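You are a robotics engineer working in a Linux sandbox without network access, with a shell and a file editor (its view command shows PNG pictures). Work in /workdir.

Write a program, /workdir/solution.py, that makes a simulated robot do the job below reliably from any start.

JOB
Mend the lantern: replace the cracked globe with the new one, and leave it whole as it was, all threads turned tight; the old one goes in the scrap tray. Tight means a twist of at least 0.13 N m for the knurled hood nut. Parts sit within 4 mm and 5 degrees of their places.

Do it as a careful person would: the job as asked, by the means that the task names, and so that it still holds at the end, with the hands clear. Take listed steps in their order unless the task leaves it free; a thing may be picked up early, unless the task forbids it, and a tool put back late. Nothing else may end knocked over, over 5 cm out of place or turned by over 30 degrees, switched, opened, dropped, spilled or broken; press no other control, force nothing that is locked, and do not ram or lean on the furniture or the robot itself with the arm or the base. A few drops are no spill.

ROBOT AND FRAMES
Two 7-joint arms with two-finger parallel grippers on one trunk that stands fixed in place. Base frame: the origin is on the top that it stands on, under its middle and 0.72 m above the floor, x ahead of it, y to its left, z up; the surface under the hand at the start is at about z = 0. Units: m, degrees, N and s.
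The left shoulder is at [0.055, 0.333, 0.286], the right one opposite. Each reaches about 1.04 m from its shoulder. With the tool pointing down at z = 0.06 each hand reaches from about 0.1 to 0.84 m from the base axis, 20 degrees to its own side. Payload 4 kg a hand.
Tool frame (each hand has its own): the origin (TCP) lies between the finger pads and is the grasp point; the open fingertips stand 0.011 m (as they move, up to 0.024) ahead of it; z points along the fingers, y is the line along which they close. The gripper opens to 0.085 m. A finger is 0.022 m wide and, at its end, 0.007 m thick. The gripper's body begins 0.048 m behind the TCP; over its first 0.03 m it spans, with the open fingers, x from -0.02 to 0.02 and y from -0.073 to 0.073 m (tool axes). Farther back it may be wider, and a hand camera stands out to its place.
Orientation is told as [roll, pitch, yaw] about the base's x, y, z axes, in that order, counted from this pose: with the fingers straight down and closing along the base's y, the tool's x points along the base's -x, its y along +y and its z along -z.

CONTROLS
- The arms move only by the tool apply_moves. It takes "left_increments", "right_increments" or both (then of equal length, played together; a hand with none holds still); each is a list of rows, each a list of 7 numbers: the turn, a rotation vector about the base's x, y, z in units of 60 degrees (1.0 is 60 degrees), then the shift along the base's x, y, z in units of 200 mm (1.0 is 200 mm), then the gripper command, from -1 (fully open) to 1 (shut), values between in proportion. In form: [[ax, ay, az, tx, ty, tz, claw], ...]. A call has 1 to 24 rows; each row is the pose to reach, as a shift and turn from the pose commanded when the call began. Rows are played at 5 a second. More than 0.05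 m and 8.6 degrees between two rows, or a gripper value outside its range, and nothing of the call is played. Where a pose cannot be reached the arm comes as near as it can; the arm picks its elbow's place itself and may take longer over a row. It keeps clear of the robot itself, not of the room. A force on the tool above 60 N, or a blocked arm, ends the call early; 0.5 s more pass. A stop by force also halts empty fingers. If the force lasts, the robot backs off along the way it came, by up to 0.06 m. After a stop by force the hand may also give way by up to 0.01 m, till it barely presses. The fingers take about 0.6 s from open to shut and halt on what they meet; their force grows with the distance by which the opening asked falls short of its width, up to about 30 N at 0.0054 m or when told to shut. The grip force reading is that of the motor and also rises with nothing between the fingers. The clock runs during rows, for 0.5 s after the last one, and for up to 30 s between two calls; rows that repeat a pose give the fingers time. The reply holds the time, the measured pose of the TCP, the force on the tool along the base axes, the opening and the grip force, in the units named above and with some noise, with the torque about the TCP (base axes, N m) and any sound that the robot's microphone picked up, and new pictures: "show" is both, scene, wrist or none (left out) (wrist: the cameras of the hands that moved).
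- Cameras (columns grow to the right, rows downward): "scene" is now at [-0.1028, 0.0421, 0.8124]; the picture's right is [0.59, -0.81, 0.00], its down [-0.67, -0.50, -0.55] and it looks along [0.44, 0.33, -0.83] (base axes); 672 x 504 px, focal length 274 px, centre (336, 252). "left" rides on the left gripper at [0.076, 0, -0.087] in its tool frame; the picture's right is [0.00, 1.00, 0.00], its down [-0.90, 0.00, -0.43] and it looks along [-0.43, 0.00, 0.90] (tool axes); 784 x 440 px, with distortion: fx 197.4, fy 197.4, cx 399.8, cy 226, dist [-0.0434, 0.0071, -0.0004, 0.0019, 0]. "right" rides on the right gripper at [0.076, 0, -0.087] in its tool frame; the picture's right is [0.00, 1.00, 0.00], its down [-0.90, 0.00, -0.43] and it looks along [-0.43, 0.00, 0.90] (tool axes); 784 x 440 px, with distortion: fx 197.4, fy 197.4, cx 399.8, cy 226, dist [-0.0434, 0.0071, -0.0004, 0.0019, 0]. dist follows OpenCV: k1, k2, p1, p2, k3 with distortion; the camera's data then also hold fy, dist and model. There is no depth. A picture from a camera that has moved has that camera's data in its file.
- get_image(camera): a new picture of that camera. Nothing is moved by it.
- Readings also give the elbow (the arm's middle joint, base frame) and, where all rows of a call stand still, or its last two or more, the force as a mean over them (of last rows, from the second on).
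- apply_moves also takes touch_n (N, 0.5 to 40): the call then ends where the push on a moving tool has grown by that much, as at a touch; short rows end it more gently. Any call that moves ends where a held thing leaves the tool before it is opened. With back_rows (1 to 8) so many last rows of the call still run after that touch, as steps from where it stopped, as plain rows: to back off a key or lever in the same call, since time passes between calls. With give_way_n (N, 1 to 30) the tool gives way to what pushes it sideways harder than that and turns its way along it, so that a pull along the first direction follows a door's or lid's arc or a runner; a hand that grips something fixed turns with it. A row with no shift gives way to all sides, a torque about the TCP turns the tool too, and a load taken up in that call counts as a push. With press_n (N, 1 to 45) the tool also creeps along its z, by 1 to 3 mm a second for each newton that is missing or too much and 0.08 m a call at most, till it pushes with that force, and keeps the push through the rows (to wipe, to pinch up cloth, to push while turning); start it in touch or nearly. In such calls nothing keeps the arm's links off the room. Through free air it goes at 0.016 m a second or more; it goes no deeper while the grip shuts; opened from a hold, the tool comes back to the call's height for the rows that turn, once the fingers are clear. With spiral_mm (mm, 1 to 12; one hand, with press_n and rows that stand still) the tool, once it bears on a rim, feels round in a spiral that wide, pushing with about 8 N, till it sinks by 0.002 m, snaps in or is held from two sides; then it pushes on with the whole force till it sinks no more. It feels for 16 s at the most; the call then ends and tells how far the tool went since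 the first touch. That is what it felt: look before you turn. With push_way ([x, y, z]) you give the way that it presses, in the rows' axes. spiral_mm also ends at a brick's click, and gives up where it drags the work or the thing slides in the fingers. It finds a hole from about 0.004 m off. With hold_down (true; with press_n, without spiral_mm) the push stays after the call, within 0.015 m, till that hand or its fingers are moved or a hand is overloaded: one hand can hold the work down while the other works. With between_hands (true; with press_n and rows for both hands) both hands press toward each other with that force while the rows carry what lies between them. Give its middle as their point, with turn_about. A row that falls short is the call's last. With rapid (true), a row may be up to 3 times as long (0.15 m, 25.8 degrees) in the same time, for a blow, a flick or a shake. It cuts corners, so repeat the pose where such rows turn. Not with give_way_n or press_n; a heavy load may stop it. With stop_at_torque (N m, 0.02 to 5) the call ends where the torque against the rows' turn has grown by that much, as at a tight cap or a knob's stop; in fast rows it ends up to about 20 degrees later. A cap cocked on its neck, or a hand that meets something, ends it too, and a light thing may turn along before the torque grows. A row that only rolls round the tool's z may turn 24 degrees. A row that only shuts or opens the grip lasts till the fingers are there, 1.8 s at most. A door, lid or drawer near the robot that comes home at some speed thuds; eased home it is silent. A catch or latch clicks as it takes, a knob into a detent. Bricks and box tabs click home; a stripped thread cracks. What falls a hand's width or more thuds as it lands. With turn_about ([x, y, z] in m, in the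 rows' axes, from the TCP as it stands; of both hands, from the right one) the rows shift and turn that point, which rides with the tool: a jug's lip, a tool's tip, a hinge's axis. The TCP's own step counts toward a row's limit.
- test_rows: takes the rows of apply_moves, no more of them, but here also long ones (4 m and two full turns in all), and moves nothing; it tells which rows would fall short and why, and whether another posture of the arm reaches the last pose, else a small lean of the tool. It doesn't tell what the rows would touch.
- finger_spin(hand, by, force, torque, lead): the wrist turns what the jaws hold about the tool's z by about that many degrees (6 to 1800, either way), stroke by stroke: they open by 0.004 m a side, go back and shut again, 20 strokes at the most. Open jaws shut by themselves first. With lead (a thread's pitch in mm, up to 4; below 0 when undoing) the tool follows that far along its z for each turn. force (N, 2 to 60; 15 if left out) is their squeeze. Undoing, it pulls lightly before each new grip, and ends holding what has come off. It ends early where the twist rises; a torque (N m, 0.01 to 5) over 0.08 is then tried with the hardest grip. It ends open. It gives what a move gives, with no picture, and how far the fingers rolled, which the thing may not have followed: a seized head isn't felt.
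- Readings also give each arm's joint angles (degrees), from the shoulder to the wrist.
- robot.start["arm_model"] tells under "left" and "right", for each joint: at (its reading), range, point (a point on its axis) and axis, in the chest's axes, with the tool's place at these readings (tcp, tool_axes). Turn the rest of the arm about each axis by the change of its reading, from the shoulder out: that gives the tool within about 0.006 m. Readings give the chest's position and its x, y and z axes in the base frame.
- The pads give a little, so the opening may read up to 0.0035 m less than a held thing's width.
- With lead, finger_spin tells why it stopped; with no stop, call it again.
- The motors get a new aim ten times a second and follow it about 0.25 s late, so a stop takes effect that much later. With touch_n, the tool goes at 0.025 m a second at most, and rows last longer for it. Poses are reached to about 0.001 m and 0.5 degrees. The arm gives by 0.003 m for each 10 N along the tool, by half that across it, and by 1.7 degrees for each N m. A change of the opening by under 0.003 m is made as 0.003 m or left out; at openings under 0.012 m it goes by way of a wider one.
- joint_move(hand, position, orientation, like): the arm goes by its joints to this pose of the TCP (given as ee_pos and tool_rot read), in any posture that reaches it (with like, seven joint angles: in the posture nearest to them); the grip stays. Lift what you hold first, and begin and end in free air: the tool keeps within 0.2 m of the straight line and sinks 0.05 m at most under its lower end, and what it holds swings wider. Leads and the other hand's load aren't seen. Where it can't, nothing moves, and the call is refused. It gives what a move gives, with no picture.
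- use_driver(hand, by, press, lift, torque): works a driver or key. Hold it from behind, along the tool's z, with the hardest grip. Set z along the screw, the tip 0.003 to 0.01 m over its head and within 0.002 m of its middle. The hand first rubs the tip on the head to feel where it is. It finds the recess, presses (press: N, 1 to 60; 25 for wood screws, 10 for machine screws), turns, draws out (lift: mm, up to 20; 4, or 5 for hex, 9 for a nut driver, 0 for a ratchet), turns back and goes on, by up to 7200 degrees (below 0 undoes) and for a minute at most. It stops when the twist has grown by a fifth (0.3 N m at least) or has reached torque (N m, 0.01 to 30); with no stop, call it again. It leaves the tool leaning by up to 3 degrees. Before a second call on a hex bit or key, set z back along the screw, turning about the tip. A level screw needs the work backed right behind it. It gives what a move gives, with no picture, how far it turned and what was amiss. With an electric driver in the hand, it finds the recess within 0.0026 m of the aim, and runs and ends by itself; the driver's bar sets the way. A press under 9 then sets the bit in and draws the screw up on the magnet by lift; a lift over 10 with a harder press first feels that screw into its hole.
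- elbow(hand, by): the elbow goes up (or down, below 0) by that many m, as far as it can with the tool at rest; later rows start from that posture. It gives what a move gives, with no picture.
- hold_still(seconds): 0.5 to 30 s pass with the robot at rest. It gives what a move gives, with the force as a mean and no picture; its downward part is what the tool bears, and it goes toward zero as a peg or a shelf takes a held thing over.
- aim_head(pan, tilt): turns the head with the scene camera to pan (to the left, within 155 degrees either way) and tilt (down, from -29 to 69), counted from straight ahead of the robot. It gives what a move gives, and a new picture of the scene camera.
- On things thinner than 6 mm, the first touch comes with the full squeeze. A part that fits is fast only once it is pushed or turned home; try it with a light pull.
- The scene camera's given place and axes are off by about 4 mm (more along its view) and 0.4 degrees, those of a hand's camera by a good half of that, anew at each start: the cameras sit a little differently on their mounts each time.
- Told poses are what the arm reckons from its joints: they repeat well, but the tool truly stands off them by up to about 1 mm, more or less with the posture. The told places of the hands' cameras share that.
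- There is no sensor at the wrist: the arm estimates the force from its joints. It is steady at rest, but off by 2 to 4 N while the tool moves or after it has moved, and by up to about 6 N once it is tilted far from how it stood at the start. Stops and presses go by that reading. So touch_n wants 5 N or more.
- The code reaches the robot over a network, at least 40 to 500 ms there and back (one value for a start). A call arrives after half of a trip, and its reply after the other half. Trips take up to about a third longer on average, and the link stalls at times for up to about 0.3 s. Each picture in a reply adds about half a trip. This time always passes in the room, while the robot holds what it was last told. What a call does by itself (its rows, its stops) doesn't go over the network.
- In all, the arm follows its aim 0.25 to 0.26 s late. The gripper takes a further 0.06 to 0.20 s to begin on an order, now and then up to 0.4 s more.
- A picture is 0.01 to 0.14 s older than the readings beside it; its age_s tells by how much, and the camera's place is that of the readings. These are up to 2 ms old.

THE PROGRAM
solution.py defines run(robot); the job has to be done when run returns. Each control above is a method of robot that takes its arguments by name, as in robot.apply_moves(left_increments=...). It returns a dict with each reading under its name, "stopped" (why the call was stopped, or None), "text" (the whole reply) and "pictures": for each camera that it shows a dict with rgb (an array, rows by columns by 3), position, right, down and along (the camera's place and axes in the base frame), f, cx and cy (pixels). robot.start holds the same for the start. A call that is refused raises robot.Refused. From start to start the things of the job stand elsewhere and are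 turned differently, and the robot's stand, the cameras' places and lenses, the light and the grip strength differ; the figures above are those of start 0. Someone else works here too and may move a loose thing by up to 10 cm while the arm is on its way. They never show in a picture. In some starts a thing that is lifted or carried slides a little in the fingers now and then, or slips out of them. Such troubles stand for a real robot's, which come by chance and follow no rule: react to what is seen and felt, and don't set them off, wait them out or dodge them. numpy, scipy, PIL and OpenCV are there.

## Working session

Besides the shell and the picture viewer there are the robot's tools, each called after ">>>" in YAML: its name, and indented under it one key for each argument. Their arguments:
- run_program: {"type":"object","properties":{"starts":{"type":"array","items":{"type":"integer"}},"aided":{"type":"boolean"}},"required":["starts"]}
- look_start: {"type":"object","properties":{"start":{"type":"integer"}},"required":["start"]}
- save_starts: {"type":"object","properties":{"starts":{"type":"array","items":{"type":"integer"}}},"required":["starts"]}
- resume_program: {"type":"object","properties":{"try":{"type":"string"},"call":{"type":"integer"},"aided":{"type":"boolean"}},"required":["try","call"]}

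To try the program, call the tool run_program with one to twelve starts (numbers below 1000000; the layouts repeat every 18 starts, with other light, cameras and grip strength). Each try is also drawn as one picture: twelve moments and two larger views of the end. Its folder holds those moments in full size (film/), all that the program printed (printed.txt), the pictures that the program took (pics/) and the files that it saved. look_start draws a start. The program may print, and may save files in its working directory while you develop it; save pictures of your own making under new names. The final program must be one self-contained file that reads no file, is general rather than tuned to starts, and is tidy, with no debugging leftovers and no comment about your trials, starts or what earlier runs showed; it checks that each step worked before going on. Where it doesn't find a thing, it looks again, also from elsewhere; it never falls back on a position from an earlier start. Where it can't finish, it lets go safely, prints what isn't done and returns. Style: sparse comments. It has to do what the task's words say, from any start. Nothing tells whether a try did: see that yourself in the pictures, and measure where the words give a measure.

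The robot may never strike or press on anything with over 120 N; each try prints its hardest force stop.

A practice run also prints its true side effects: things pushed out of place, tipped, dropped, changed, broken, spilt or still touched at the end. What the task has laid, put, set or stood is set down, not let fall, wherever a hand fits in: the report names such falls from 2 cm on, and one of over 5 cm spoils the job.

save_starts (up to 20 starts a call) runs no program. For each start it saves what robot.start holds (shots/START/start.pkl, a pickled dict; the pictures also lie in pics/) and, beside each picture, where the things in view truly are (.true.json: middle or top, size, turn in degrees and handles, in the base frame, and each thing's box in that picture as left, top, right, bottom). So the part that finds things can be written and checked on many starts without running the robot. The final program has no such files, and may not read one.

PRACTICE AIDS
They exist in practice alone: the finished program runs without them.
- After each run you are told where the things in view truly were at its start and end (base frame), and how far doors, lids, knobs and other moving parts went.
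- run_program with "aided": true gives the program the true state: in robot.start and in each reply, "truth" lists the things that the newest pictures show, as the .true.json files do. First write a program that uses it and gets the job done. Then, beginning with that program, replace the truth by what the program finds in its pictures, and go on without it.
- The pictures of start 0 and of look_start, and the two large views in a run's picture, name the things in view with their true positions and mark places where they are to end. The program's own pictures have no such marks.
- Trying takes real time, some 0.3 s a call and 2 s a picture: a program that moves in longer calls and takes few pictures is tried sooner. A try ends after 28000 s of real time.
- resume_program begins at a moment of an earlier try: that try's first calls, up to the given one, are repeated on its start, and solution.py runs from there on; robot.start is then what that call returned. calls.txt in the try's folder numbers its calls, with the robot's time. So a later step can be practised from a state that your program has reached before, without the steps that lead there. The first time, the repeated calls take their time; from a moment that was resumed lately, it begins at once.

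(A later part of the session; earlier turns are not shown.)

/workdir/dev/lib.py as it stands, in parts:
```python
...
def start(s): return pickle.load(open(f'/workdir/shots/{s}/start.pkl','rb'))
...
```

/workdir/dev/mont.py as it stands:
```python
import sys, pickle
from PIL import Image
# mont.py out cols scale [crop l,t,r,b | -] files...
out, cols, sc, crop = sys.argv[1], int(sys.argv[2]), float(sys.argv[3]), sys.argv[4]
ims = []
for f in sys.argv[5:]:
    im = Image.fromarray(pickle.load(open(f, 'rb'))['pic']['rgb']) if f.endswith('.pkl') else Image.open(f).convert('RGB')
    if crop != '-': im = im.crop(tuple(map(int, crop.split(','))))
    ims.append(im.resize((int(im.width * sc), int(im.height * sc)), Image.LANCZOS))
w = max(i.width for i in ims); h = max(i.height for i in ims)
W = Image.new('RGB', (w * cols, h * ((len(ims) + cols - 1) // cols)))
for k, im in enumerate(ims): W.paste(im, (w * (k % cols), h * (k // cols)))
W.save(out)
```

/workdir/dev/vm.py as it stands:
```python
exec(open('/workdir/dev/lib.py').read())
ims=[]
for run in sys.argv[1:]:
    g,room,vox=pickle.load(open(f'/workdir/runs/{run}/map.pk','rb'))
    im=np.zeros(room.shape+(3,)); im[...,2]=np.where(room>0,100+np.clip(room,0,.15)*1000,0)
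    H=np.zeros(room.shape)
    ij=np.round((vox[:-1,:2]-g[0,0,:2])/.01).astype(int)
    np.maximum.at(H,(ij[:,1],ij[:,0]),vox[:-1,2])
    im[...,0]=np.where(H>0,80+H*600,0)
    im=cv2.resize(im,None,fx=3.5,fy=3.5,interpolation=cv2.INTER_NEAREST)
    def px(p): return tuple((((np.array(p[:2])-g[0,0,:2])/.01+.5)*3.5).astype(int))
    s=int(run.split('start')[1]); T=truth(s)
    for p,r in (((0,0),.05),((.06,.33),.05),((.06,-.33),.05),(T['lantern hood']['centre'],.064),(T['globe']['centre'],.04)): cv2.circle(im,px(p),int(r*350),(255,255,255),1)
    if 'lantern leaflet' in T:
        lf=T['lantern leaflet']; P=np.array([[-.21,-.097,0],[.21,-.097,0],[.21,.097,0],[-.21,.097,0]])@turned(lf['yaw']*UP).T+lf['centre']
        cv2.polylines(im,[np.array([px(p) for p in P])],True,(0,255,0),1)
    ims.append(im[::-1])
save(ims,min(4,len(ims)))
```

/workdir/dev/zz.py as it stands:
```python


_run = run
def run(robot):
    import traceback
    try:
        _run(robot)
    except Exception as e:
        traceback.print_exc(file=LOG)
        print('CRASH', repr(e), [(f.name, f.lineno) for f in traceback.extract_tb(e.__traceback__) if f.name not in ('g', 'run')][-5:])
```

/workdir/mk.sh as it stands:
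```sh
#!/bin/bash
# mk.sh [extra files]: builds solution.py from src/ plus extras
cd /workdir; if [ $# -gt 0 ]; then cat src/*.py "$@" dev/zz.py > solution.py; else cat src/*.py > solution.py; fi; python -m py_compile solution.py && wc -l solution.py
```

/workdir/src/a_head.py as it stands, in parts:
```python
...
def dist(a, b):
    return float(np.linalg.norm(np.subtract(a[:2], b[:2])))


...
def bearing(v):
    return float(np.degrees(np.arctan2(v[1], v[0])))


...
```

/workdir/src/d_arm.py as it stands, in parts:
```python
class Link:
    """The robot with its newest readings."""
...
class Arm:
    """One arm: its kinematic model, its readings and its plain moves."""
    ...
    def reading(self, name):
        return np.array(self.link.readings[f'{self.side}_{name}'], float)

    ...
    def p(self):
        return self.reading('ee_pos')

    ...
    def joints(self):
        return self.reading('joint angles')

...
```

View /tmp/a.png

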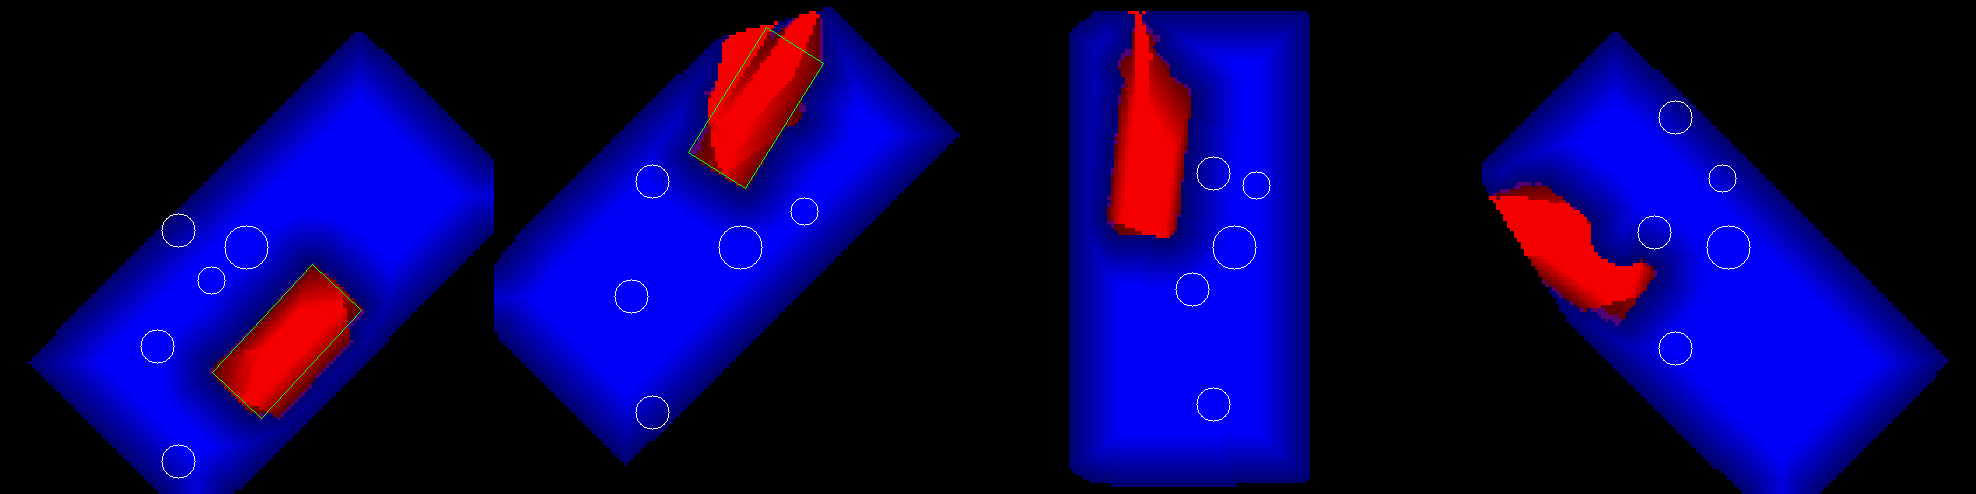

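>>> run_program:
  starts: [0,1,4,5,7,8]
  aided: true

```text
start 0: the program ran to its end; ended at 297 s after 62 calls; force stops 0; side effects: none; picture: runs/020_start0/film.png
truly, at the start (base frame, m): globe middle [0.153, 0.187, 0.039], turned 76.0 degrees; globe guard middle [0.255, 0.283, 0.132], turned -135.0 degrees; lantern hood middle [0.255, 0.283, 0.195], turned -135.0 degrees; knurled hood nut middle [0.255, 0.283, 0.221], turned -135.0 degrees; cracked globe middle [0.255, 0.283, 0.129], turned -135.0 degrees; scrap top [0.453, 0.509, 0.004], turned -135.0 degrees; lantern leaflet middle [0.37, 0.014, 0.133], turned -133.0 degrees
truly, at the end (base frame, m): globe middle [0.153, 0.187, 0.039], turned 76.0 degrees; globe guard middle [0.254, 0.283, 0.132], turned -135.0 degrees; lantern hood middle [0.254, 0.283, 0.195], turned -135.0 degrees; knurled hood nut middle [0.255, 0.283, 0.227], turned -110.0 degrees; cracked globe middle [0.254, 0.283, 0.129], turned -135.0 degrees; scrap top [0.453, 0.509, 0.004], turned -135.0 degrees; storm lantern middle [0.256, 0.285, 0.11], turned -135.0 degrees; lantern leaflet middle [0.37, 0.014, 0.133], turned -133.0 degrees; scrap tray middle [0.453, 0.509, 0.015], turned -135.0 degrees
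#29 [63] survey() -> None C [254.6,282.4,0.0] tray [451.9,508.1,4.0] globe [153.5,185.8,0.0]
#58 [291] fingers rolled: -490.0 strokes: 3 stopped: it has come off its thread and is still held
#62 [297] left hand out of reach, approached as far as the arm can: row 6 (row 6: joint 6, 7 at its end (1 is at the shoulder); short by 0.007 m and 6.0 degrees)
CRASH Trouble('the left arm fell short of a pose') [('set_down', 956), ('travel', 749), ('swing', 412), ('follow', 426), ('rows', 419)]

start 1: the program ran to its end; ended at 305 s after 66 calls; force stops 0; side effects: none; picture: runs/020_start1/film.png
truly, at the start (base frame, m): globe middle [0.493, 0.244, 0.039], turned 142.0 degrees; globe guard middle [0.311, 0.142, 0.132], turned 45.0 degrees; lantern hood middle [0.311, 0.142, 0.195], turned 45.0 degrees; knurled hood nut middle [0.311, 0.142, 0.221], turned 45.0 degrees; cracked globe middle [0.311, 0.142, 0.129], turned 45.0 degrees; scrap top [0.113, -0.085, 0.004], turned 45.0 degrees; lantern leaflet middle [0.355, 0.539, 0.133], turned 58.0 degrees; storm lantern middle [0.309, 0.14, 0.11], turned 45.0 degrees
truly, at the end (base frame, m): globe middle [0.493, 0.244, 0.039], turned 142.0 degrees; globe guard middle [0.311, 0.142, 0.132], turned 45.0 degrees; lantern hood middle [0.311, 0.142, 0.195], turned 45.0 degrees; knurled hood nut middle [0.311, 0.142, 0.227], turned 178.0 degrees; cracked globe middle [0.311, 0.142, 0.129], turned 45.0 degrees; scrap top [0.113, -0.085, 0.004], turned 45.0 degrees; storm lantern middle [0.309, 0.14, 0.11], turned 45.0 degrees; scrap tray middle [0.113, -0.085, 0.015], turned 45.0 degrees
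#29 [60] survey() -> None C [311.0,141.1,0.0] tray [113.8,-83.2,4.0] globe [492.6,244.1,0.0]
#55 [288] fingers rolled: -400.0 strokes: 3 stopped: it has come off its thread and is still held
#65 [304] take_off(hood nut) -> None
CRASH TypeError('slice indices must be integers or None or have an __index__ method') [('take_off', 1104), ('pick', 907)]

start 4: the program ran to its end; ended at 335 s after 68 calls; force stops 0; side effects: none; picture: runs/020_start4/film.png
truly, at the start (base frame, m): globe middle [0.581, 0.36, 0.039], turned 144.0 degrees; globe guard middle [0.382, 0.212, 0.132], turned 45.0 degrees; lantern hood middle [0.382, 0.212, 0.195], turned 45.0 degrees; knurled hood nut middle [0.382, 0.212, 0.221], turned 45.0 degrees; cracked globe middle [0.382, 0.212, 0.129], turned 45.0 degrees; scrap top [0.184, -0.014, 0.004], turned 45.0 degrees; storm lantern middle [0.38, 0.21, 0.11], turned 45.0 degrees; lantern leaflet middle [0.407, 0.552, 0.133], turned 39.0 degrees; scrap tray middle [0.184, -0.014, 0.015], turned 45.0 degrees
truly, at the end (base frame, m): globe middle [0.581, 0.36, 0.039], turned 144.0 degrees; globe guard middle [0.382, 0.212, 0.132], turned 45.0 degrees; lantern hood middle [0.382, 0.212, 0.195], turned 45.0 degrees; knurled hood nut middle [0.382, 0.212, 0.227], turned -158.0 degrees; cracked globe middle [0.382, 0.212, 0.129], turned 45.0 degrees; scrap top [0.184, -0.014, 0.004], turned 45.0 degrees; storm lantern middle [0.38, 0.211, 0.11], turned 45.0 degrees; scrap tray middle [0.184, -0.014, 0.015], turned 45.0 degrees; lantern leaflet middle [0.407, 0.552, 0.133], turned 39.0 degrees
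#29 [72] survey() -> None C [381.4,212.3,0.0] tray [181.2,-11.9,4.0] globe [580.7,360.0,0.0]
#56 [311] fingers rolled: -410.0 strokes: 3 stopped: it has come off its thread and is still held
#67 [333] take_off(hood nut) -> None
CRASH TypeError('slice indices must be integers or None or have an __index__ method') [('take_off', 1104), ('pick', 907)]

start 5: the program ran to its end; ended at 287 s after 59 calls; force stops 0; side effects: none; picture: runs/020_start5/film.png
truly, at the start (base frame, m): globe middle [0.181, 0.296, 0.039], turned -3.0 degrees; globe guard middle [0.12, 0.12, 0.132], turned 90.0 degrees; lantern hood middle [0.12, 0.12, 0.195], turned 90.0 degrees; knurled hood nut middle [0.12, 0.12, 0.221], turned 90.0 degrees; cracked globe middle [0.12, 0.12, 0.129], turned 90.0 degrees; scrap top [0.14, -0.18, 0.004], turned 90.0 degrees
truly, at the end (base frame, m): globe middle [0.181, 0.296, 0.039], turned -3.0 degrees; globe guard middle [0.12, 0.12, 0.132], turned 90.0 degrees; lantern hood middle [0.12, 0.12, 0.195], turned 90.0 degrees; knurled hood nut middle [0.12, 0.12, 0.227], turned 131.0 degrees; scrap top [0.14, -0.18, 0.004], turned 90.0 degrees; storm lantern middle [0.12, 0.118, 0.11], turned 90.0 degrees; scrap tray middle [0.14, -0.18, 0.015], turned 90.0 degrees; lantern leaflet middle [-0.123, 0.365, 0.133], turned 83.0 degrees
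#27 [55] survey() -> None C [119.8,120.4,0.0] tray [139.3,-178.1,4.0] globe [180.6,296.9,0.0]
#55 [282] fingers rolled: -300.0 strokes: 2 stopped: it has come off its thread and is still held
#59 [286] left hand out of reach, approached as far as the arm can: row 4 (row 4: the arm would meet the robot's body; short by 0.005 m and 5.0 degrees)
CRASH Trouble('the left arm fell short of a pose') [('set_down', 956), ('travel', 749), ('swing', 412), ('follow', 426), ('rows', 419)]

start 7: the program ran to its end; ended at 307 s after 63 calls; force stops 0; side effects: none; picture: runs/020_start7/film.png
truly, at the start (base frame, m): globe middle [0.105, 0.122, 0.039], turned 74.0 degrees; globe guard middle [0.255, 0.354, 0.132], turned -135.0 degrees; lantern hood middle [0.255, 0.354, 0.195], turned -135.0 degrees; knurled hood nut middle [0.255, 0.354, 0.221], turned -135.0 degrees; cracked globe middle [0.255, 0.354, 0.129], turned -135.0 degrees; scrap top [0.453, 0.58, 0.004], turned -135.0 degrees; lantern leaflet middle [0.407, 0.115, 0.133], turned -138.0 degrees; storm lantern middle [0.256, 0.355, 0.11], turned -135.0 degrees
truly, at the end (base frame, m): globe middle [0.105, 0.122, 0.039], turned 74.0 degrees; globe guard middle [0.255, 0.353, 0.132], turned -135.0 degrees; lantern hood middle [0.255, 0.353, 0.195], turned -135.0 degrees; knurled hood nut middle [0.491, 0.337, 0.011], turned 70.0 degrees; cracked globe middle [0.255, 0.353, 0.129], turned -135.0 degrees; scrap top [0.453, 0.58, 0.004], turned -135.0 degrees; storm lantern middle [0.256, 0.355, 0.11], turned -135.0 degrees; lantern leaflet middle [0.407, 0.115, 0.133], turned -138.0 degrees; scrap tray middle [0.453, 0.58, 0.015], turned -135.0 degrees
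#2 [10] the right forearm leant on something, up to 69 N hardest press of base, trunk or arm so far: 69 N stops so far: 1 stopped (right hand): the arm was blocked (forearm on something outside)
#29 [66] survey() -> None C [255.0,353.6,0.0] tray [452.2,579.4,4.0] globe [106.6,122.2,0.0]
#59 [301] hardest press of base, trunk or arm so far: 69 N stops so far: 1 fingers rolled: -490.0 strokes: 3 stopped: it has come off its thread and is still held
#60 [303] heard: thud hardest press of base, trunk or arm so far: 69 N stops so far: 1
#63 [306] left hand out of reach, approached as far as the arm can: row 6 (row 6: joint 6, 7 at its end (1 is at the shoulder); short by 0.01 m and 8.0 degrees) hardest press of base, trunk or arm so far: 69 N stops so far: 1
CRASH Trouble('the left arm fell short of a pose') [('set_down', 956), ('travel', 749), ('swing', 412), ('follow', 426), ('rows', 419)]

start 8: the program ran to its end; ended at 320 s after 68 calls; force stops 0; side effects: none; picture: runs/020_start8/film.png
truly, at the start (base frame, m): globe middle [0.194, 0.154, 0.039], turned 111.0 degrees; globe guard middle [0.212, -0.042, 0.132], turned 135.0 degrees; lantern hood middle [0.212, -0.042, 0.195], turned 135.0 degrees; knurled hood nut middle [0.212, -0.042, 0.221], turned 135.0 degrees; cracked globe middle [0.212, -0.042, 0.129], turned 135.0 degrees; scrap top [0.438, -0.241, 0.004], turned 135.0 degrees; storm lantern middle [0.214, -0.044, 0.11], turned 135.0 degrees; scrap tray middle [0.438, -0.241, 0.015], turned 135.0 degrees
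truly, at the end (base frame, m): globe middle [0.194, 0.154, 0.039], turned 111.0 degrees; globe guard middle [0.212, -0.042, 0.132], turned 135.0 degrees; lantern hood middle [0.213, -0.042, 0.195], turned 135.0 degrees; knurled hood nut middle [0.212, -0.043, 0.227], turned -177.0 degrees; cracked globe middle [0.212, -0.042, 0.129], turned 135.0 degrees; scrap top [0.438, -0.241, 0.004], turned 135.0 degrees; storm lantern middle [0.214, -0.044, 0.11], turned 135.0 degrees; scrap tray middle [0.438, -0.241, 0.015], turned 135.0 degrees
#27 [63] survey() -> None C [211.9,-42.4,0.0] tray [440.6,-236.6,4.0] globe [193.5,153.5,0.0]
#56 [299] fingers rolled: -410.0 strokes: 3 stopped: it has come off its thread and is still held
#67 [318] take_off(hood nut) -> None
CRASH TypeError('slice indices must be integers or None or have an __index__ method') [('take_off', 1104), ('pick', 907)]
```

```bash
cd /workdir; for r in 4 7; do echo == $r; sed -n '/survey/,$p' runs/020_start$r/log.txt | grep -v '^  File\|^    \S' | cut -c1-230 | tail -n 32; done; head -4 runs/020_start7/log.txt | cut -c1-300
```

```text
== 4
#50 [271] apply l p=[380.9,212.4,270.1] r=[-0.3,-0.5,-40.0] F=[-0.4,-1.8,-0.4] Tz=0.11 w=44.8 q=[28,7,10,106,-2,66,-158]
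#51 [276] apply l p=[381.9,212.4,268.8] r=[0.0,0.0,171.6] F=[-2.2,-1.1,0.1] Tz=-0.05 w=44.8 q=[16,8,-4,106,0,67,-12]
#52 [280] apply l p=[380.9,212.4,270.4] r=[0.2,0.1,89.7] F=[-0.2,0.2,1.2] Tz=0.02 w=44.8 q=[10,8,-12,106,2,67,69]
#53 [280] sight(hood,[381.4,212.3,177.0],0.0200) -> [381.2,212.0,177.0]
#54 [283] apply l p=[381.6,212.2,255.7] r=[0.2,0.1,89.9] F=[-0.2,-1.0,1.8] Tz=0.05 w=44.8 q=[10,9,-12,107,2,64,68]
#55 [284] apply l p=[380.9,212.2,244.8] r=[0.2,0.1,89.9] F=[-0.7,-1.0,1.5] Tz=-0.15 w=44.8 q=[10,9,-12,109,2,62,68]
#55 [284] over_nut(0.0055,-70) -> None C [381.4,212.3,0.0]
   #56 T knurled hood nut [0.382, 0.212, 0.233] yaw -163.0 tilt 0
#56 [311] finge l p=[381.2,212.2,250.8] r=[-0.2,0.0,-40.2] F=[0.2,-1.4,-0.5] Tz=-0.13 w=23.6 q=[30,8,11,109,-2,63,-157] fingers rolled: -410.0 strokes: 3 stopped: it has come off its thread and is still held
#56 [311] unscrew() -> None
   #57 T knurled hood nut [0.382, 0.212, 0.227] yaw -158.0 tilt 0
#57 [313] apply l p=[381.3,212.2,270.5] r=[-0.3,0.0,-40.2] F=[0.5,-0.7,-0.8] Tz=-0.2 w=23.2 q=[30,7,11,106,-2,67,-158]
#58 [315] apply l p=[381.3,212.3,276.0] r=[-0.2,0.0,-40.2] F=[0.5,-0.8,-0.3] Tz=-0.07 w=23.2 q=[30,7,11,105,-2,68,-158]
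#59 [315] look_in_hand() -> <[383.1,210.3,250.1] t0.1 s0.00> foot [-0.0,0.1,26.0] ax [0.0,-0.2,-57.3]
#59 [315] stance_at(hood nut,[501.4,132.3,0.0],St(-40,0,0)) -> St(156,0,0)
#60 [320] apply l p=[491.6,140.2,244.7] r=[0.0,-0.2,171.0] F=[-2.3,-0.5,-0.3] Tz=-0.06 w=23.2 q=[15,26,-13,85,6,70,-20]
#61 [322] apply l p=[501.7,132.9,240.2] r=[-0.1,0.1,155.8] F=[-0.7,-0.9,0.7] Tz=-0.1 w=23.2 q=[14,28,-16,84,8,69,-7]
#62 [324] apply l p=[501.2,132.1,75.4] r=[-0.1,0.1,155.8] F=[-0.8,-1.8,2.7] Tz=0.03 w=23.2 q=[16,40,-13,97,12,44,-10]
#63 [324] look_in_hand() -> <[502.2,133.0,49.1] t0.5 s0.00> foot [-0.0,0.1,26.0] ax [0.0,-0.2,-57.3]
#64 [326] apply l p=[500.9,132.0,66.7] r=[-0.1,0.2,155.8] F=[-0.9,-1.1,2.0] Tz=-0.03 w=23.2 q=[16,41,-13,97,12,43,-10]
#65 [329] apply l p=[500.9,132.9,24.0] r=[-0.1,0.1,155.8] F=[-0.1,-0.1,1.7] Tz=0.05 w=23.2 q=[17,45,-11,99,13,37,-11] stopped in row 12 (left hand): TOUCH
#65 [329] feel_down(0.0400,0.0080) -> -0.0027
#66 [331] apply l p=[501.0,132.8,24.0] r=[-0.1,0.2,155.8] F=[0.2,-0.3,0.7] Tz=0.04 w=45.2 q=[17,45,-11,99,13,37,-11]
#67 [333] apply l p=[501.2,131.9,64.1] r=[-0.1,0.2,155.8] F=[0.9,0.0,0.5] Tz=-0.03 w=45.2 q=[16,41,-12,97,12,43,-10]
#67 [333] set_down([501.4,132.3,0.0]) -> True
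#67 [333] take_off(hood nut) -> None
#67 [333] stance_at(hood,[381.4,212.3,177.0]) -> St(160,0,0)
#68 [334] apply l p=[501.4,132.1,64.3] r=[-0.1,0.2,155.8] F=[1.2,0.1,0.5] Tz=-0.03 w=72.4 q=[16,41,-12,97,12,43,-10]
Traceback (most recent call last):
TypeError: slice indices must be integers or None or have an __index__ method
== 7
#45 [177] apply l p=[255.4,352.8,266.3] r=[0.1,-0.4,116.7] F=[0.6,-1.2,-0.5] Tz=0.03 w=45.6 q=[-7,-13,0,125,0,68,70] hardest press of base, trunk or arm so far: 69 N stops so far: 1
#46 [177] sight(hood,[255.0,353.6,177.0],0.0200) -> [255.3,353.4,177.0]
#47 [180] apply l p=[254.9,353.8,254.4] r=[0.1,0.1,116.7] F=[-0.4,0.2,-0.6] Tz=-0.05 w=45.6 q=[-7,-12,0,127,0,65,71] hardest press of base, trunk or arm so far: 69 N stops so far: 1
#48 [181] apply l p=[255.3,354.0,241.6] r=[0.1,0.1,116.7] F=[0.0,-0.5,-0.4] Tz=-0.03 w=45.6 q=[-7,-11,0,129,0,62,71] hardest press of base, trunk or arm so far: 69 N stops so far: 1
#48 [181] over_nut(0.0029,-70) -> None C [255.0,353.6,0.0]
   #49 T knurled hood nut [0.255, 0.353, 0.226] yaw 133.0 tilt 0
#49 [246] finge l p=[254.7,353.5,243.9] r=[-0.3,-0.3,66.3] F=[-0.4,-1.6,-2.4] Tz=-0.03 w=34.6 q=[-109,-41,-51,128,-32,82,-176] hardest press of base, trunk or arm so far: 69 N stops so far: 1 fingers rolled: -850.0 strokes: 5
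#50 [247] apply l p=[254.7,353.5,243.9] r=[-0.3,-0.3,66.3] F=[-0.4,-1.6,-2.4] Tz=-0.01 w=45.6 q=[-109,-41,-51,128,-32,82,-176] hardest press of base, trunk or arm so far: 69 N stops so far: 1
#51 [248] apply l p=[254.6,353.2,269.1] r=[-0.4,-0.4,66.3] F=[-0.4,-1.4,-1.1] Tz=-0.07 w=45.6 q=[-112,-45,-47,124,-31,90,-171] hardest press of base, trunk or arm so far: 69 N stops so far: 1
#52 [250] apply l p=[254.5,353.1,349.4] r=[-0.3,-0.4,66.3] F=[1.5,-0.1,-0.8] Tz=-0.02 w=45.6 q=[-116,-46,-39,111,-28,105,-168] hardest press of base, trunk or arm so far: 69 N stops so far: 1
#53 [263] joint l p=[255.1,354.2,344.6] r=[-0.1,0.1,117.2] F=[-0.1,-0.9,-0.9] Tz=-0.01 w=45.6 q=[-7,-16,1,113,0,83,70] hardest press of base, trunk or arm so far: 69 N stops so far: 1
#54 [264] apply l p=[255.5,353.3,268.6] r=[0.1,0.0,116.7] F=[0.4,-1.6,-0.1] Tz=0.0 w=45.6 q=[-6,-13,1,125,0,68,70] hardest press of base, trunk or arm so far: 69 N stops so far: 1
#55 [264] sight(hood,[255.0,353.6,177.0],0.0200) -> [255.5,353.5,177.0]
#56 [267] apply l p=[254.4,353.6,256.4] r=[0.1,0.1,116.7] F=[1.5,-0.5,-1.0] Tz=0.03 w=45.6 q=[-6,-12,1,127,0,65,70] hardest press of base, trunk or arm so far: 69 N stops so far: 1
#57 [269] apply l p=[255.1,353.3,256.5] r=[0.1,0.1,116.7] F=[0.1,-2.1,-0.7] Tz=-0.02 w=45.6 q=[-6,-12,1,127,0,65,70] hardest press of base, trunk or arm so far: 69 N stops so far: 1
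#58 [271] apply l p=[254.7,353.2,244.0] r=[0.1,0.1,116.7] F=[-0.7,-0.3,-1.1] Tz=0.05 w=45.6 q=[-6,-11,1,129,0,63,70] hardest press of base, trunk or arm so far: 69 N stops so far: 1
#58 [271] over_nut(0.0052,-70) -> None C [255.0,353.6,0.0]
   #59 T knurled hood nut [0.255, 0.353, 0.232] yaw -92.0 tilt 0
#59 [301] finge l p=[254.6,352.8,250.0] r=[-0.2,0.3,66.5] F=[-0.1,-0.4,-2.7] Tz=0.03 w=22.8 q=[-114,-45,-49,127,-33,87,-170] hardest press of base, trunk or arm so far: 69 N stops so far: 1 fingers rolled: -490.0 strokes: 3 stoppe
#59 [301] unscrew() -> None
   #60 T knurled hood nut [0.496, 0.356, 0.012] yaw -119.0 tilt 86
#60 [303] apply l p=[254.3,353.3,270.1] r=[-0.2,0.3,66.4] F=[-0.3,-0.7,-2.0] Tz=-0.04 w=22.4 q=[-120,-50,-44,124,-33,96,-162] heard: thud hardest press of base, trunk or arm so far: 69 N stops so far: 1
   #61 T knurled hood nut [0.491, 0.337, 0.011] yaw 70.0 tilt 88
#61 [304] apply l p=[254.5,353.1,275.7] r=[-0.2,0.2,66.4] F=[-0.2,-3.0,-0.9] Tz=-0.1 w=22.4 q=[-120,-50,-44,123,-32,97,-163] hardest press of base, trunk or arm so far: 69 N stops so far: 1
#62 [304] look_in_hand() -> <[251.0,355.3,249.3] t0.5 s0.00> foot [-0.1,0.1,26.0] ax [0.3,-0.2,-57.3]
#62 [304] stance_at(hood nut,[395.0,393.6,0.0],St(67,0,0)) -> St(-169,0,0)
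#63 [306] apply l p=[295.1,364.5,270.9] r=[-0.3,0.4,103.0] F=[1.8,0.0,-0.4] Tz=0.06 w=22.4 q=[-144,-68,-38,119,-40,118,-175] left hand out of reach, approached as far as the arm can: row 6 (row 6: joint 6, 7 at its end (1 is at th
Traceback (most recent call last):
<run_path>.Trouble: the left arm fell short of a pose
#2 [10] joint r p=[325.0,-486.7,479.3] r=[0.3,-0.3,148.2] F=[-1.5,1.5,0.7] Tz=-0.04 w=85.1 q=[-22,1,9,74,0,106,-1] the right forearm leant on something, up to 69 N hardest press of base, trunk or arm so far: 69 N stops so far: 1 stopped (right hand): the arm was blocked (forearm on something outside
#3 [18] joint l p=[255.0,354.8,419.5] r=[-0.1,0.1,-172.7] F=[-1.5,-1.8,0.6] Tz=0.01 w=85.1 q=[-6,-16,1,99,0,97,0] hardest press of base, trunk or arm so far: 69 N stops so far: 1
#4 [20] apply l p=[255.1,354.9,419.5] r=[-0.1,0.1,-172.7] F=[-1.5,-1.8,0.6] Tz=0.0 w=85.1 q=[-6,-16,1,99,0,97,0] hardest press of base, trunk or arm so far: 69 N stops so far: 1
#6 [24] apply l p=[255.0,354.0,330.4] r=[0.2,20.0,96.8] F=[1.3,1.0,1.3] Tz=-0.1 w=85.1 q=[10,-15,34,116,-11,82,108] hardest press of base, trunk or arm so far: 69 N stops so far: 1
```

```bash
cd /workdir && grep -h "finge" runs/020_start[048]/log.txt | cut -c1-210; ls runs/020_start7 runs/020_start7/film | tr '\n' ' '; python dev/mont.py /tmp/a.png 2 1.2 - runs/020_start7/001s.pkl runs/020_start7/014s.pkl runs/020_start7/015s.pkl runs/020_start7/film/$(ls runs/020_start7/film | head -1)
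```

```text
#38 [149] finge l p=[254.2,282.6,242.3] r=[-0.5,0.1,46.6] F=[-1.8,-1.2,-1.7] Tz=-0.2 w=35.6 q=[-90,-42,-52,128,-32,82,-176] fingers rolled: -850.0 strokes: 5
#48 [237] finge l p=[254.6,282.3,244.8] r=[0.4,0.4,46.1] F=[1.0,-1.1,0.5] Tz=-0.19 w=34.6 q=[-90,-42,-53,127,-32,83,-176] fingers rolled: -850.0 strokes: 5
#58 [291] finge l p=[254.6,282.1,250.1] r=[0.2,0.1,46.0] F=[-0.4,-0.3,-0.3] Tz=-0.14 w=22.7 q=[-94,-46,-50,126,-33,88,-170] fingers rolled: -490.0 strokes: 3 stopped: it has come off its thread and is still hel
#40 [177] finge l p=[381.7,211.8,241.9] r=[0.1,0.7,-40.0] F=[-0.5,-0.7,0.6] Tz=-0.04 w=36.0 q=[30,9,11,109,-2,62,-158] fingers rolled: -950.0 strokes: 6
#48 [268] finge l p=[380.9,212.6,244.8] r=[-0.3,-0.4,-40.0] F=[-0.7,0.3,1.0] Tz=0.01 w=35.6 q=[28,8,10,110,-2,62,-157] fingers rolled: -950.0 strokes: 6
#56 [311] finge l p=[381.2,212.2,250.8] r=[-0.2,0.0,-40.2] F=[0.2,-1.4,-0.5] Tz=-0.13 w=23.6 q=[30,8,11,109,-2,63,-157] fingers rolled: -410.0 strokes: 3 stopped: it has come off its thread and is still held
#35 [145] finge r p=[212.1,-42.8,242.0] r=[-0.5,-0.6,112.7] F=[0.0,-0.2,-2.2] Tz=0.15 w=36.3 q=[4,46,-102,111,46,83,176] fingers rolled: -840.0 strokes: 5
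#44 [245] finge r p=[212.1,-42.0,244.2] r=[-0.2,0.2,41.9] F=[0.0,-1.4,-1.5] Tz=0.01 w=36.1 q=[23,11,-46,110,9,62,150] fingers rolled: -950.0 strokes: 6
#56 [299] finge r p=[212.7,-42.1,251.2] r=[0.4,0.0,41.9] F=[0.4,-0.7,-2.5] Tz=0.08 w=23.9 q=[31,8,-34,110,5,63,155] fingers rolled: -410.0 strokes: 3 stopped: it has come off its thread and is still held
runs/020_start7: 001s.pkl 005.pkl 007.pkl 009.pkl 011.pkl 013.pkl 014s.pkl 015s.pkl 018.pkl 020.pkl 022.pkl 024.pkl 026.pkl 029.pkl 034.pkl 046.pkl 055.pkl 062.pkl calls.txt film film.png log.txt map.pk pics printed.txt solution.py  runs/020_start7/film: 00_0s.png 01_10s.png 02_24s.png 03_36s.png 04_44s.png 05_58s.png 06_63s.png 07_82s.png 08_94s.png 09_176s.png 10_263s.png 11_307s.png 
```

View /tmp/a.png

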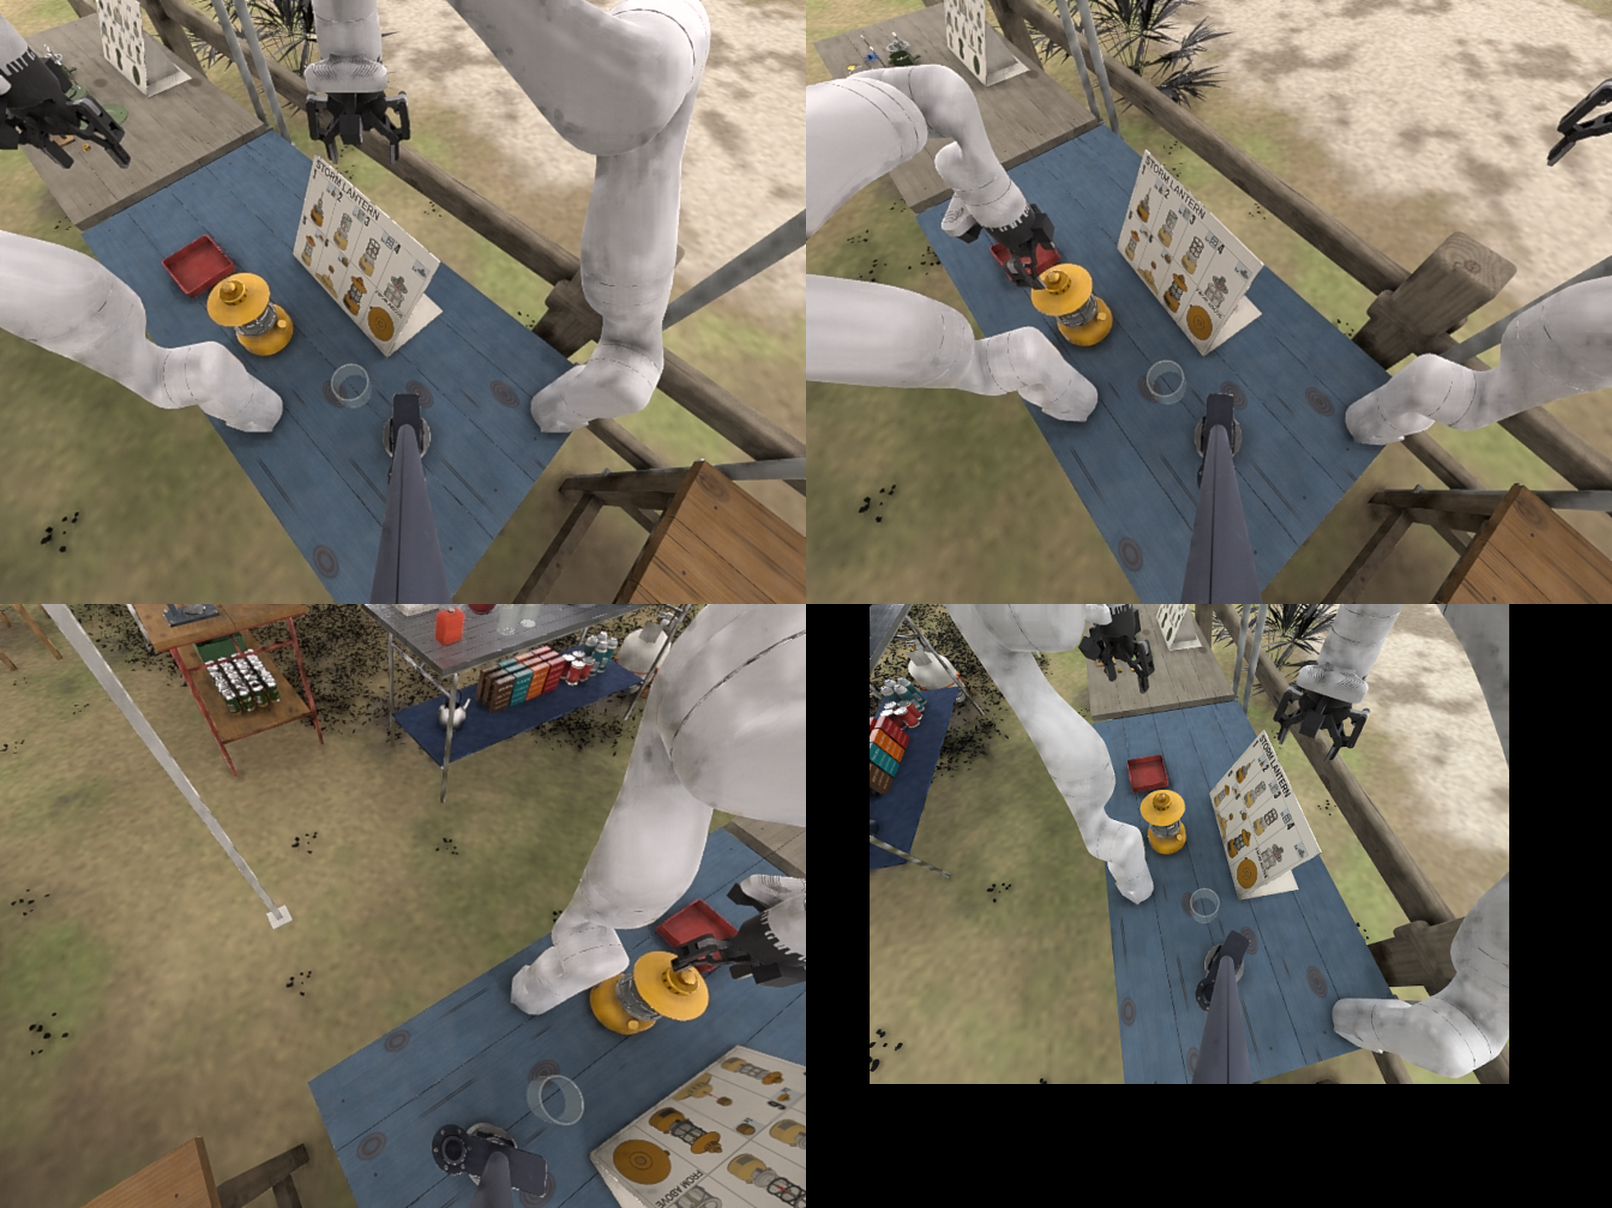

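```bash
cd /workdir
python - <<'E'
exec(open('dev/lib.py').read())
for s in (0,18,3,21,7,25,1,19,2,20,4,22,5,23,8,26,9,27):
    st=start(s)
    class RB: start=st
    link=Link(RB); o=[]
    for k in ('left','right'):
        A=Arm(link,k); o.append(f"{k[0]} az {bearing(A.p-A.base):.0f} r {dist(A.p,A.base):.2f} z {A.p[2]:.2f} yaw {A.reading('tool_rot')[2]:.0f} q {A.joints.round().astype(int).tolist()}")
    print(s,*o)
E
```

```text
0 l az 25 r 0.28 z 0.46 yaw -0 q [-59, -4, -30, 83, -2, 101, -151] r az 41 r 0.53 z 0.36 yaw 0 q [41, 31, -1, 54, 1, 94, 138]
18 l az 27 r 0.37 z 0.40 yaw -0 q [1, 8, 34, 82, -4, 91, -147] r az 48 r 0.47 z 0.46 yaw 0 q [48, 24, 0, 48, 0, 108, 132]
3 l az 29 r 0.36 z 0.41 yaw 0 q [2, 6, 37, 81, -4, 94, -146] r az 48 r 0.47 z 0.42 yaw 0 q [49, 22, 3, 58, -1, 99, 133]
21 l az 27 r 0.36 z 0.43 yaw 0 q [-11, 6, 19, 77, -2, 97, -150] r az 53 r 0.51 z 0.36 yaw 0 q [52, 27, 0, 61, 0, 92, 128]
7 l az 29 r 0.34 z 0.45 yaw 0 q [-12, 3, 18, 78, -1, 99, -150] r az 52 r 0.50 z 0.44 yaw 0 q [51, 29, -1, 43, 1, 108, 128]
25 l az 18 r 0.30 z 0.43 yaw 0 q [-22, -2, -4, 86, 0, 96, -162] r az 48 r 0.48 z 0.45 yaw -0 q [50, 25, 3, 48, -1, 108, 132]
1 l az 3 r 0.36 z 0.40 yaw 0 q [116, -32, 77, 85, 32, 101, 146] r az 38 r 0.50 z 0.36 yaw 0 q [33, 27, -7, 62, 3, 92, 140]
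19 l az -19 r 0.23 z 0.45 yaw 0 q [59, -14, 28, 90, 7, 102, 149] r az 43 r 0.43 z 0.36 yaw 0 q [42, 16, -1, 78, 0, 86, 137]
2 l az 22 r 0.38 z 0.41 yaw 0 q [23, 12, 59, 78, -10, 95, -146] r az 45 r 0.45 z 0.44 yaw 0 q [45, 20, 0, 57, 0, 103, 135]
20 l az 0 r 0.26 z 0.42 yaw 0 q [93, -28, 55, 95, 23, 101, 143] r az 46 r 0.45 z 0.39 yaw 0 q [46, 19, 0, 68, 0, 92, 134]
4 l az 2 r 0.25 z 0.41 yaw 0 q [89, -27, 53, 96, 22, 101, 145] r az 47 r 0.46 z 0.39 yaw 0 q [48, 20, 2, 66, -1, 94, 134]
22 l az 26 r 0.27 z 0.43 yaw 0 q [-50, -5, -20, 88, -2, 97, -150] r az 40 r 0.52 z 0.36 yaw 0 q [38, 29, -4, 58, 2, 93, 139]
5 l az -16 r 0.21 z 0.46 yaw 0 q [49, -16, 21, 90, 6, 104, 153] r az 48 r 0.47 z 0.45 yaw 0 q [49, 23, 3, 50, -1, 106, 133]
23 l az 25 r 0.40 z 0.40 yaw 0 q [-2, 12, 32, 77, -6, 93, -148] r az 46 r 0.57 z 0.36 yaw 0 q [46, 37, 1, 44, -1, 99, 134]
8 l az -40 r 0.40 z 0.36 yaw -0 q [29, 13, -13, 82, 3, 85, 138] r az 17 r 0.36 z 0.40 yaw 0 q [-38, 18, -76, 82, 18, 94, 143]
26 l az -33 r 0.47 z 0.39 yaw 0 q [26, 23, -12, 63, 5, 94, 143] r az 26 r 0.29 z 0.48 yaw 0 q [84, -6, 50, 79, 5, 105, 148]
9 l az -33 r 0.47 z 0.41 yaw 0 q [23, 23, -18, 59, 7, 98, 142] r az 23 r 0.26 z 0.47 yaw -0 q [98, -17, 52, 84, 13, 107, 136]
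27 l az -40 r 0.40 z 0.42 yaw -0 q [40, 13, 1, 71, 0, 96, 140] r az 29 r 0.31 z 0.49 yaw 0 q [29, 1, 0, 73, 0, 106, 151]
```

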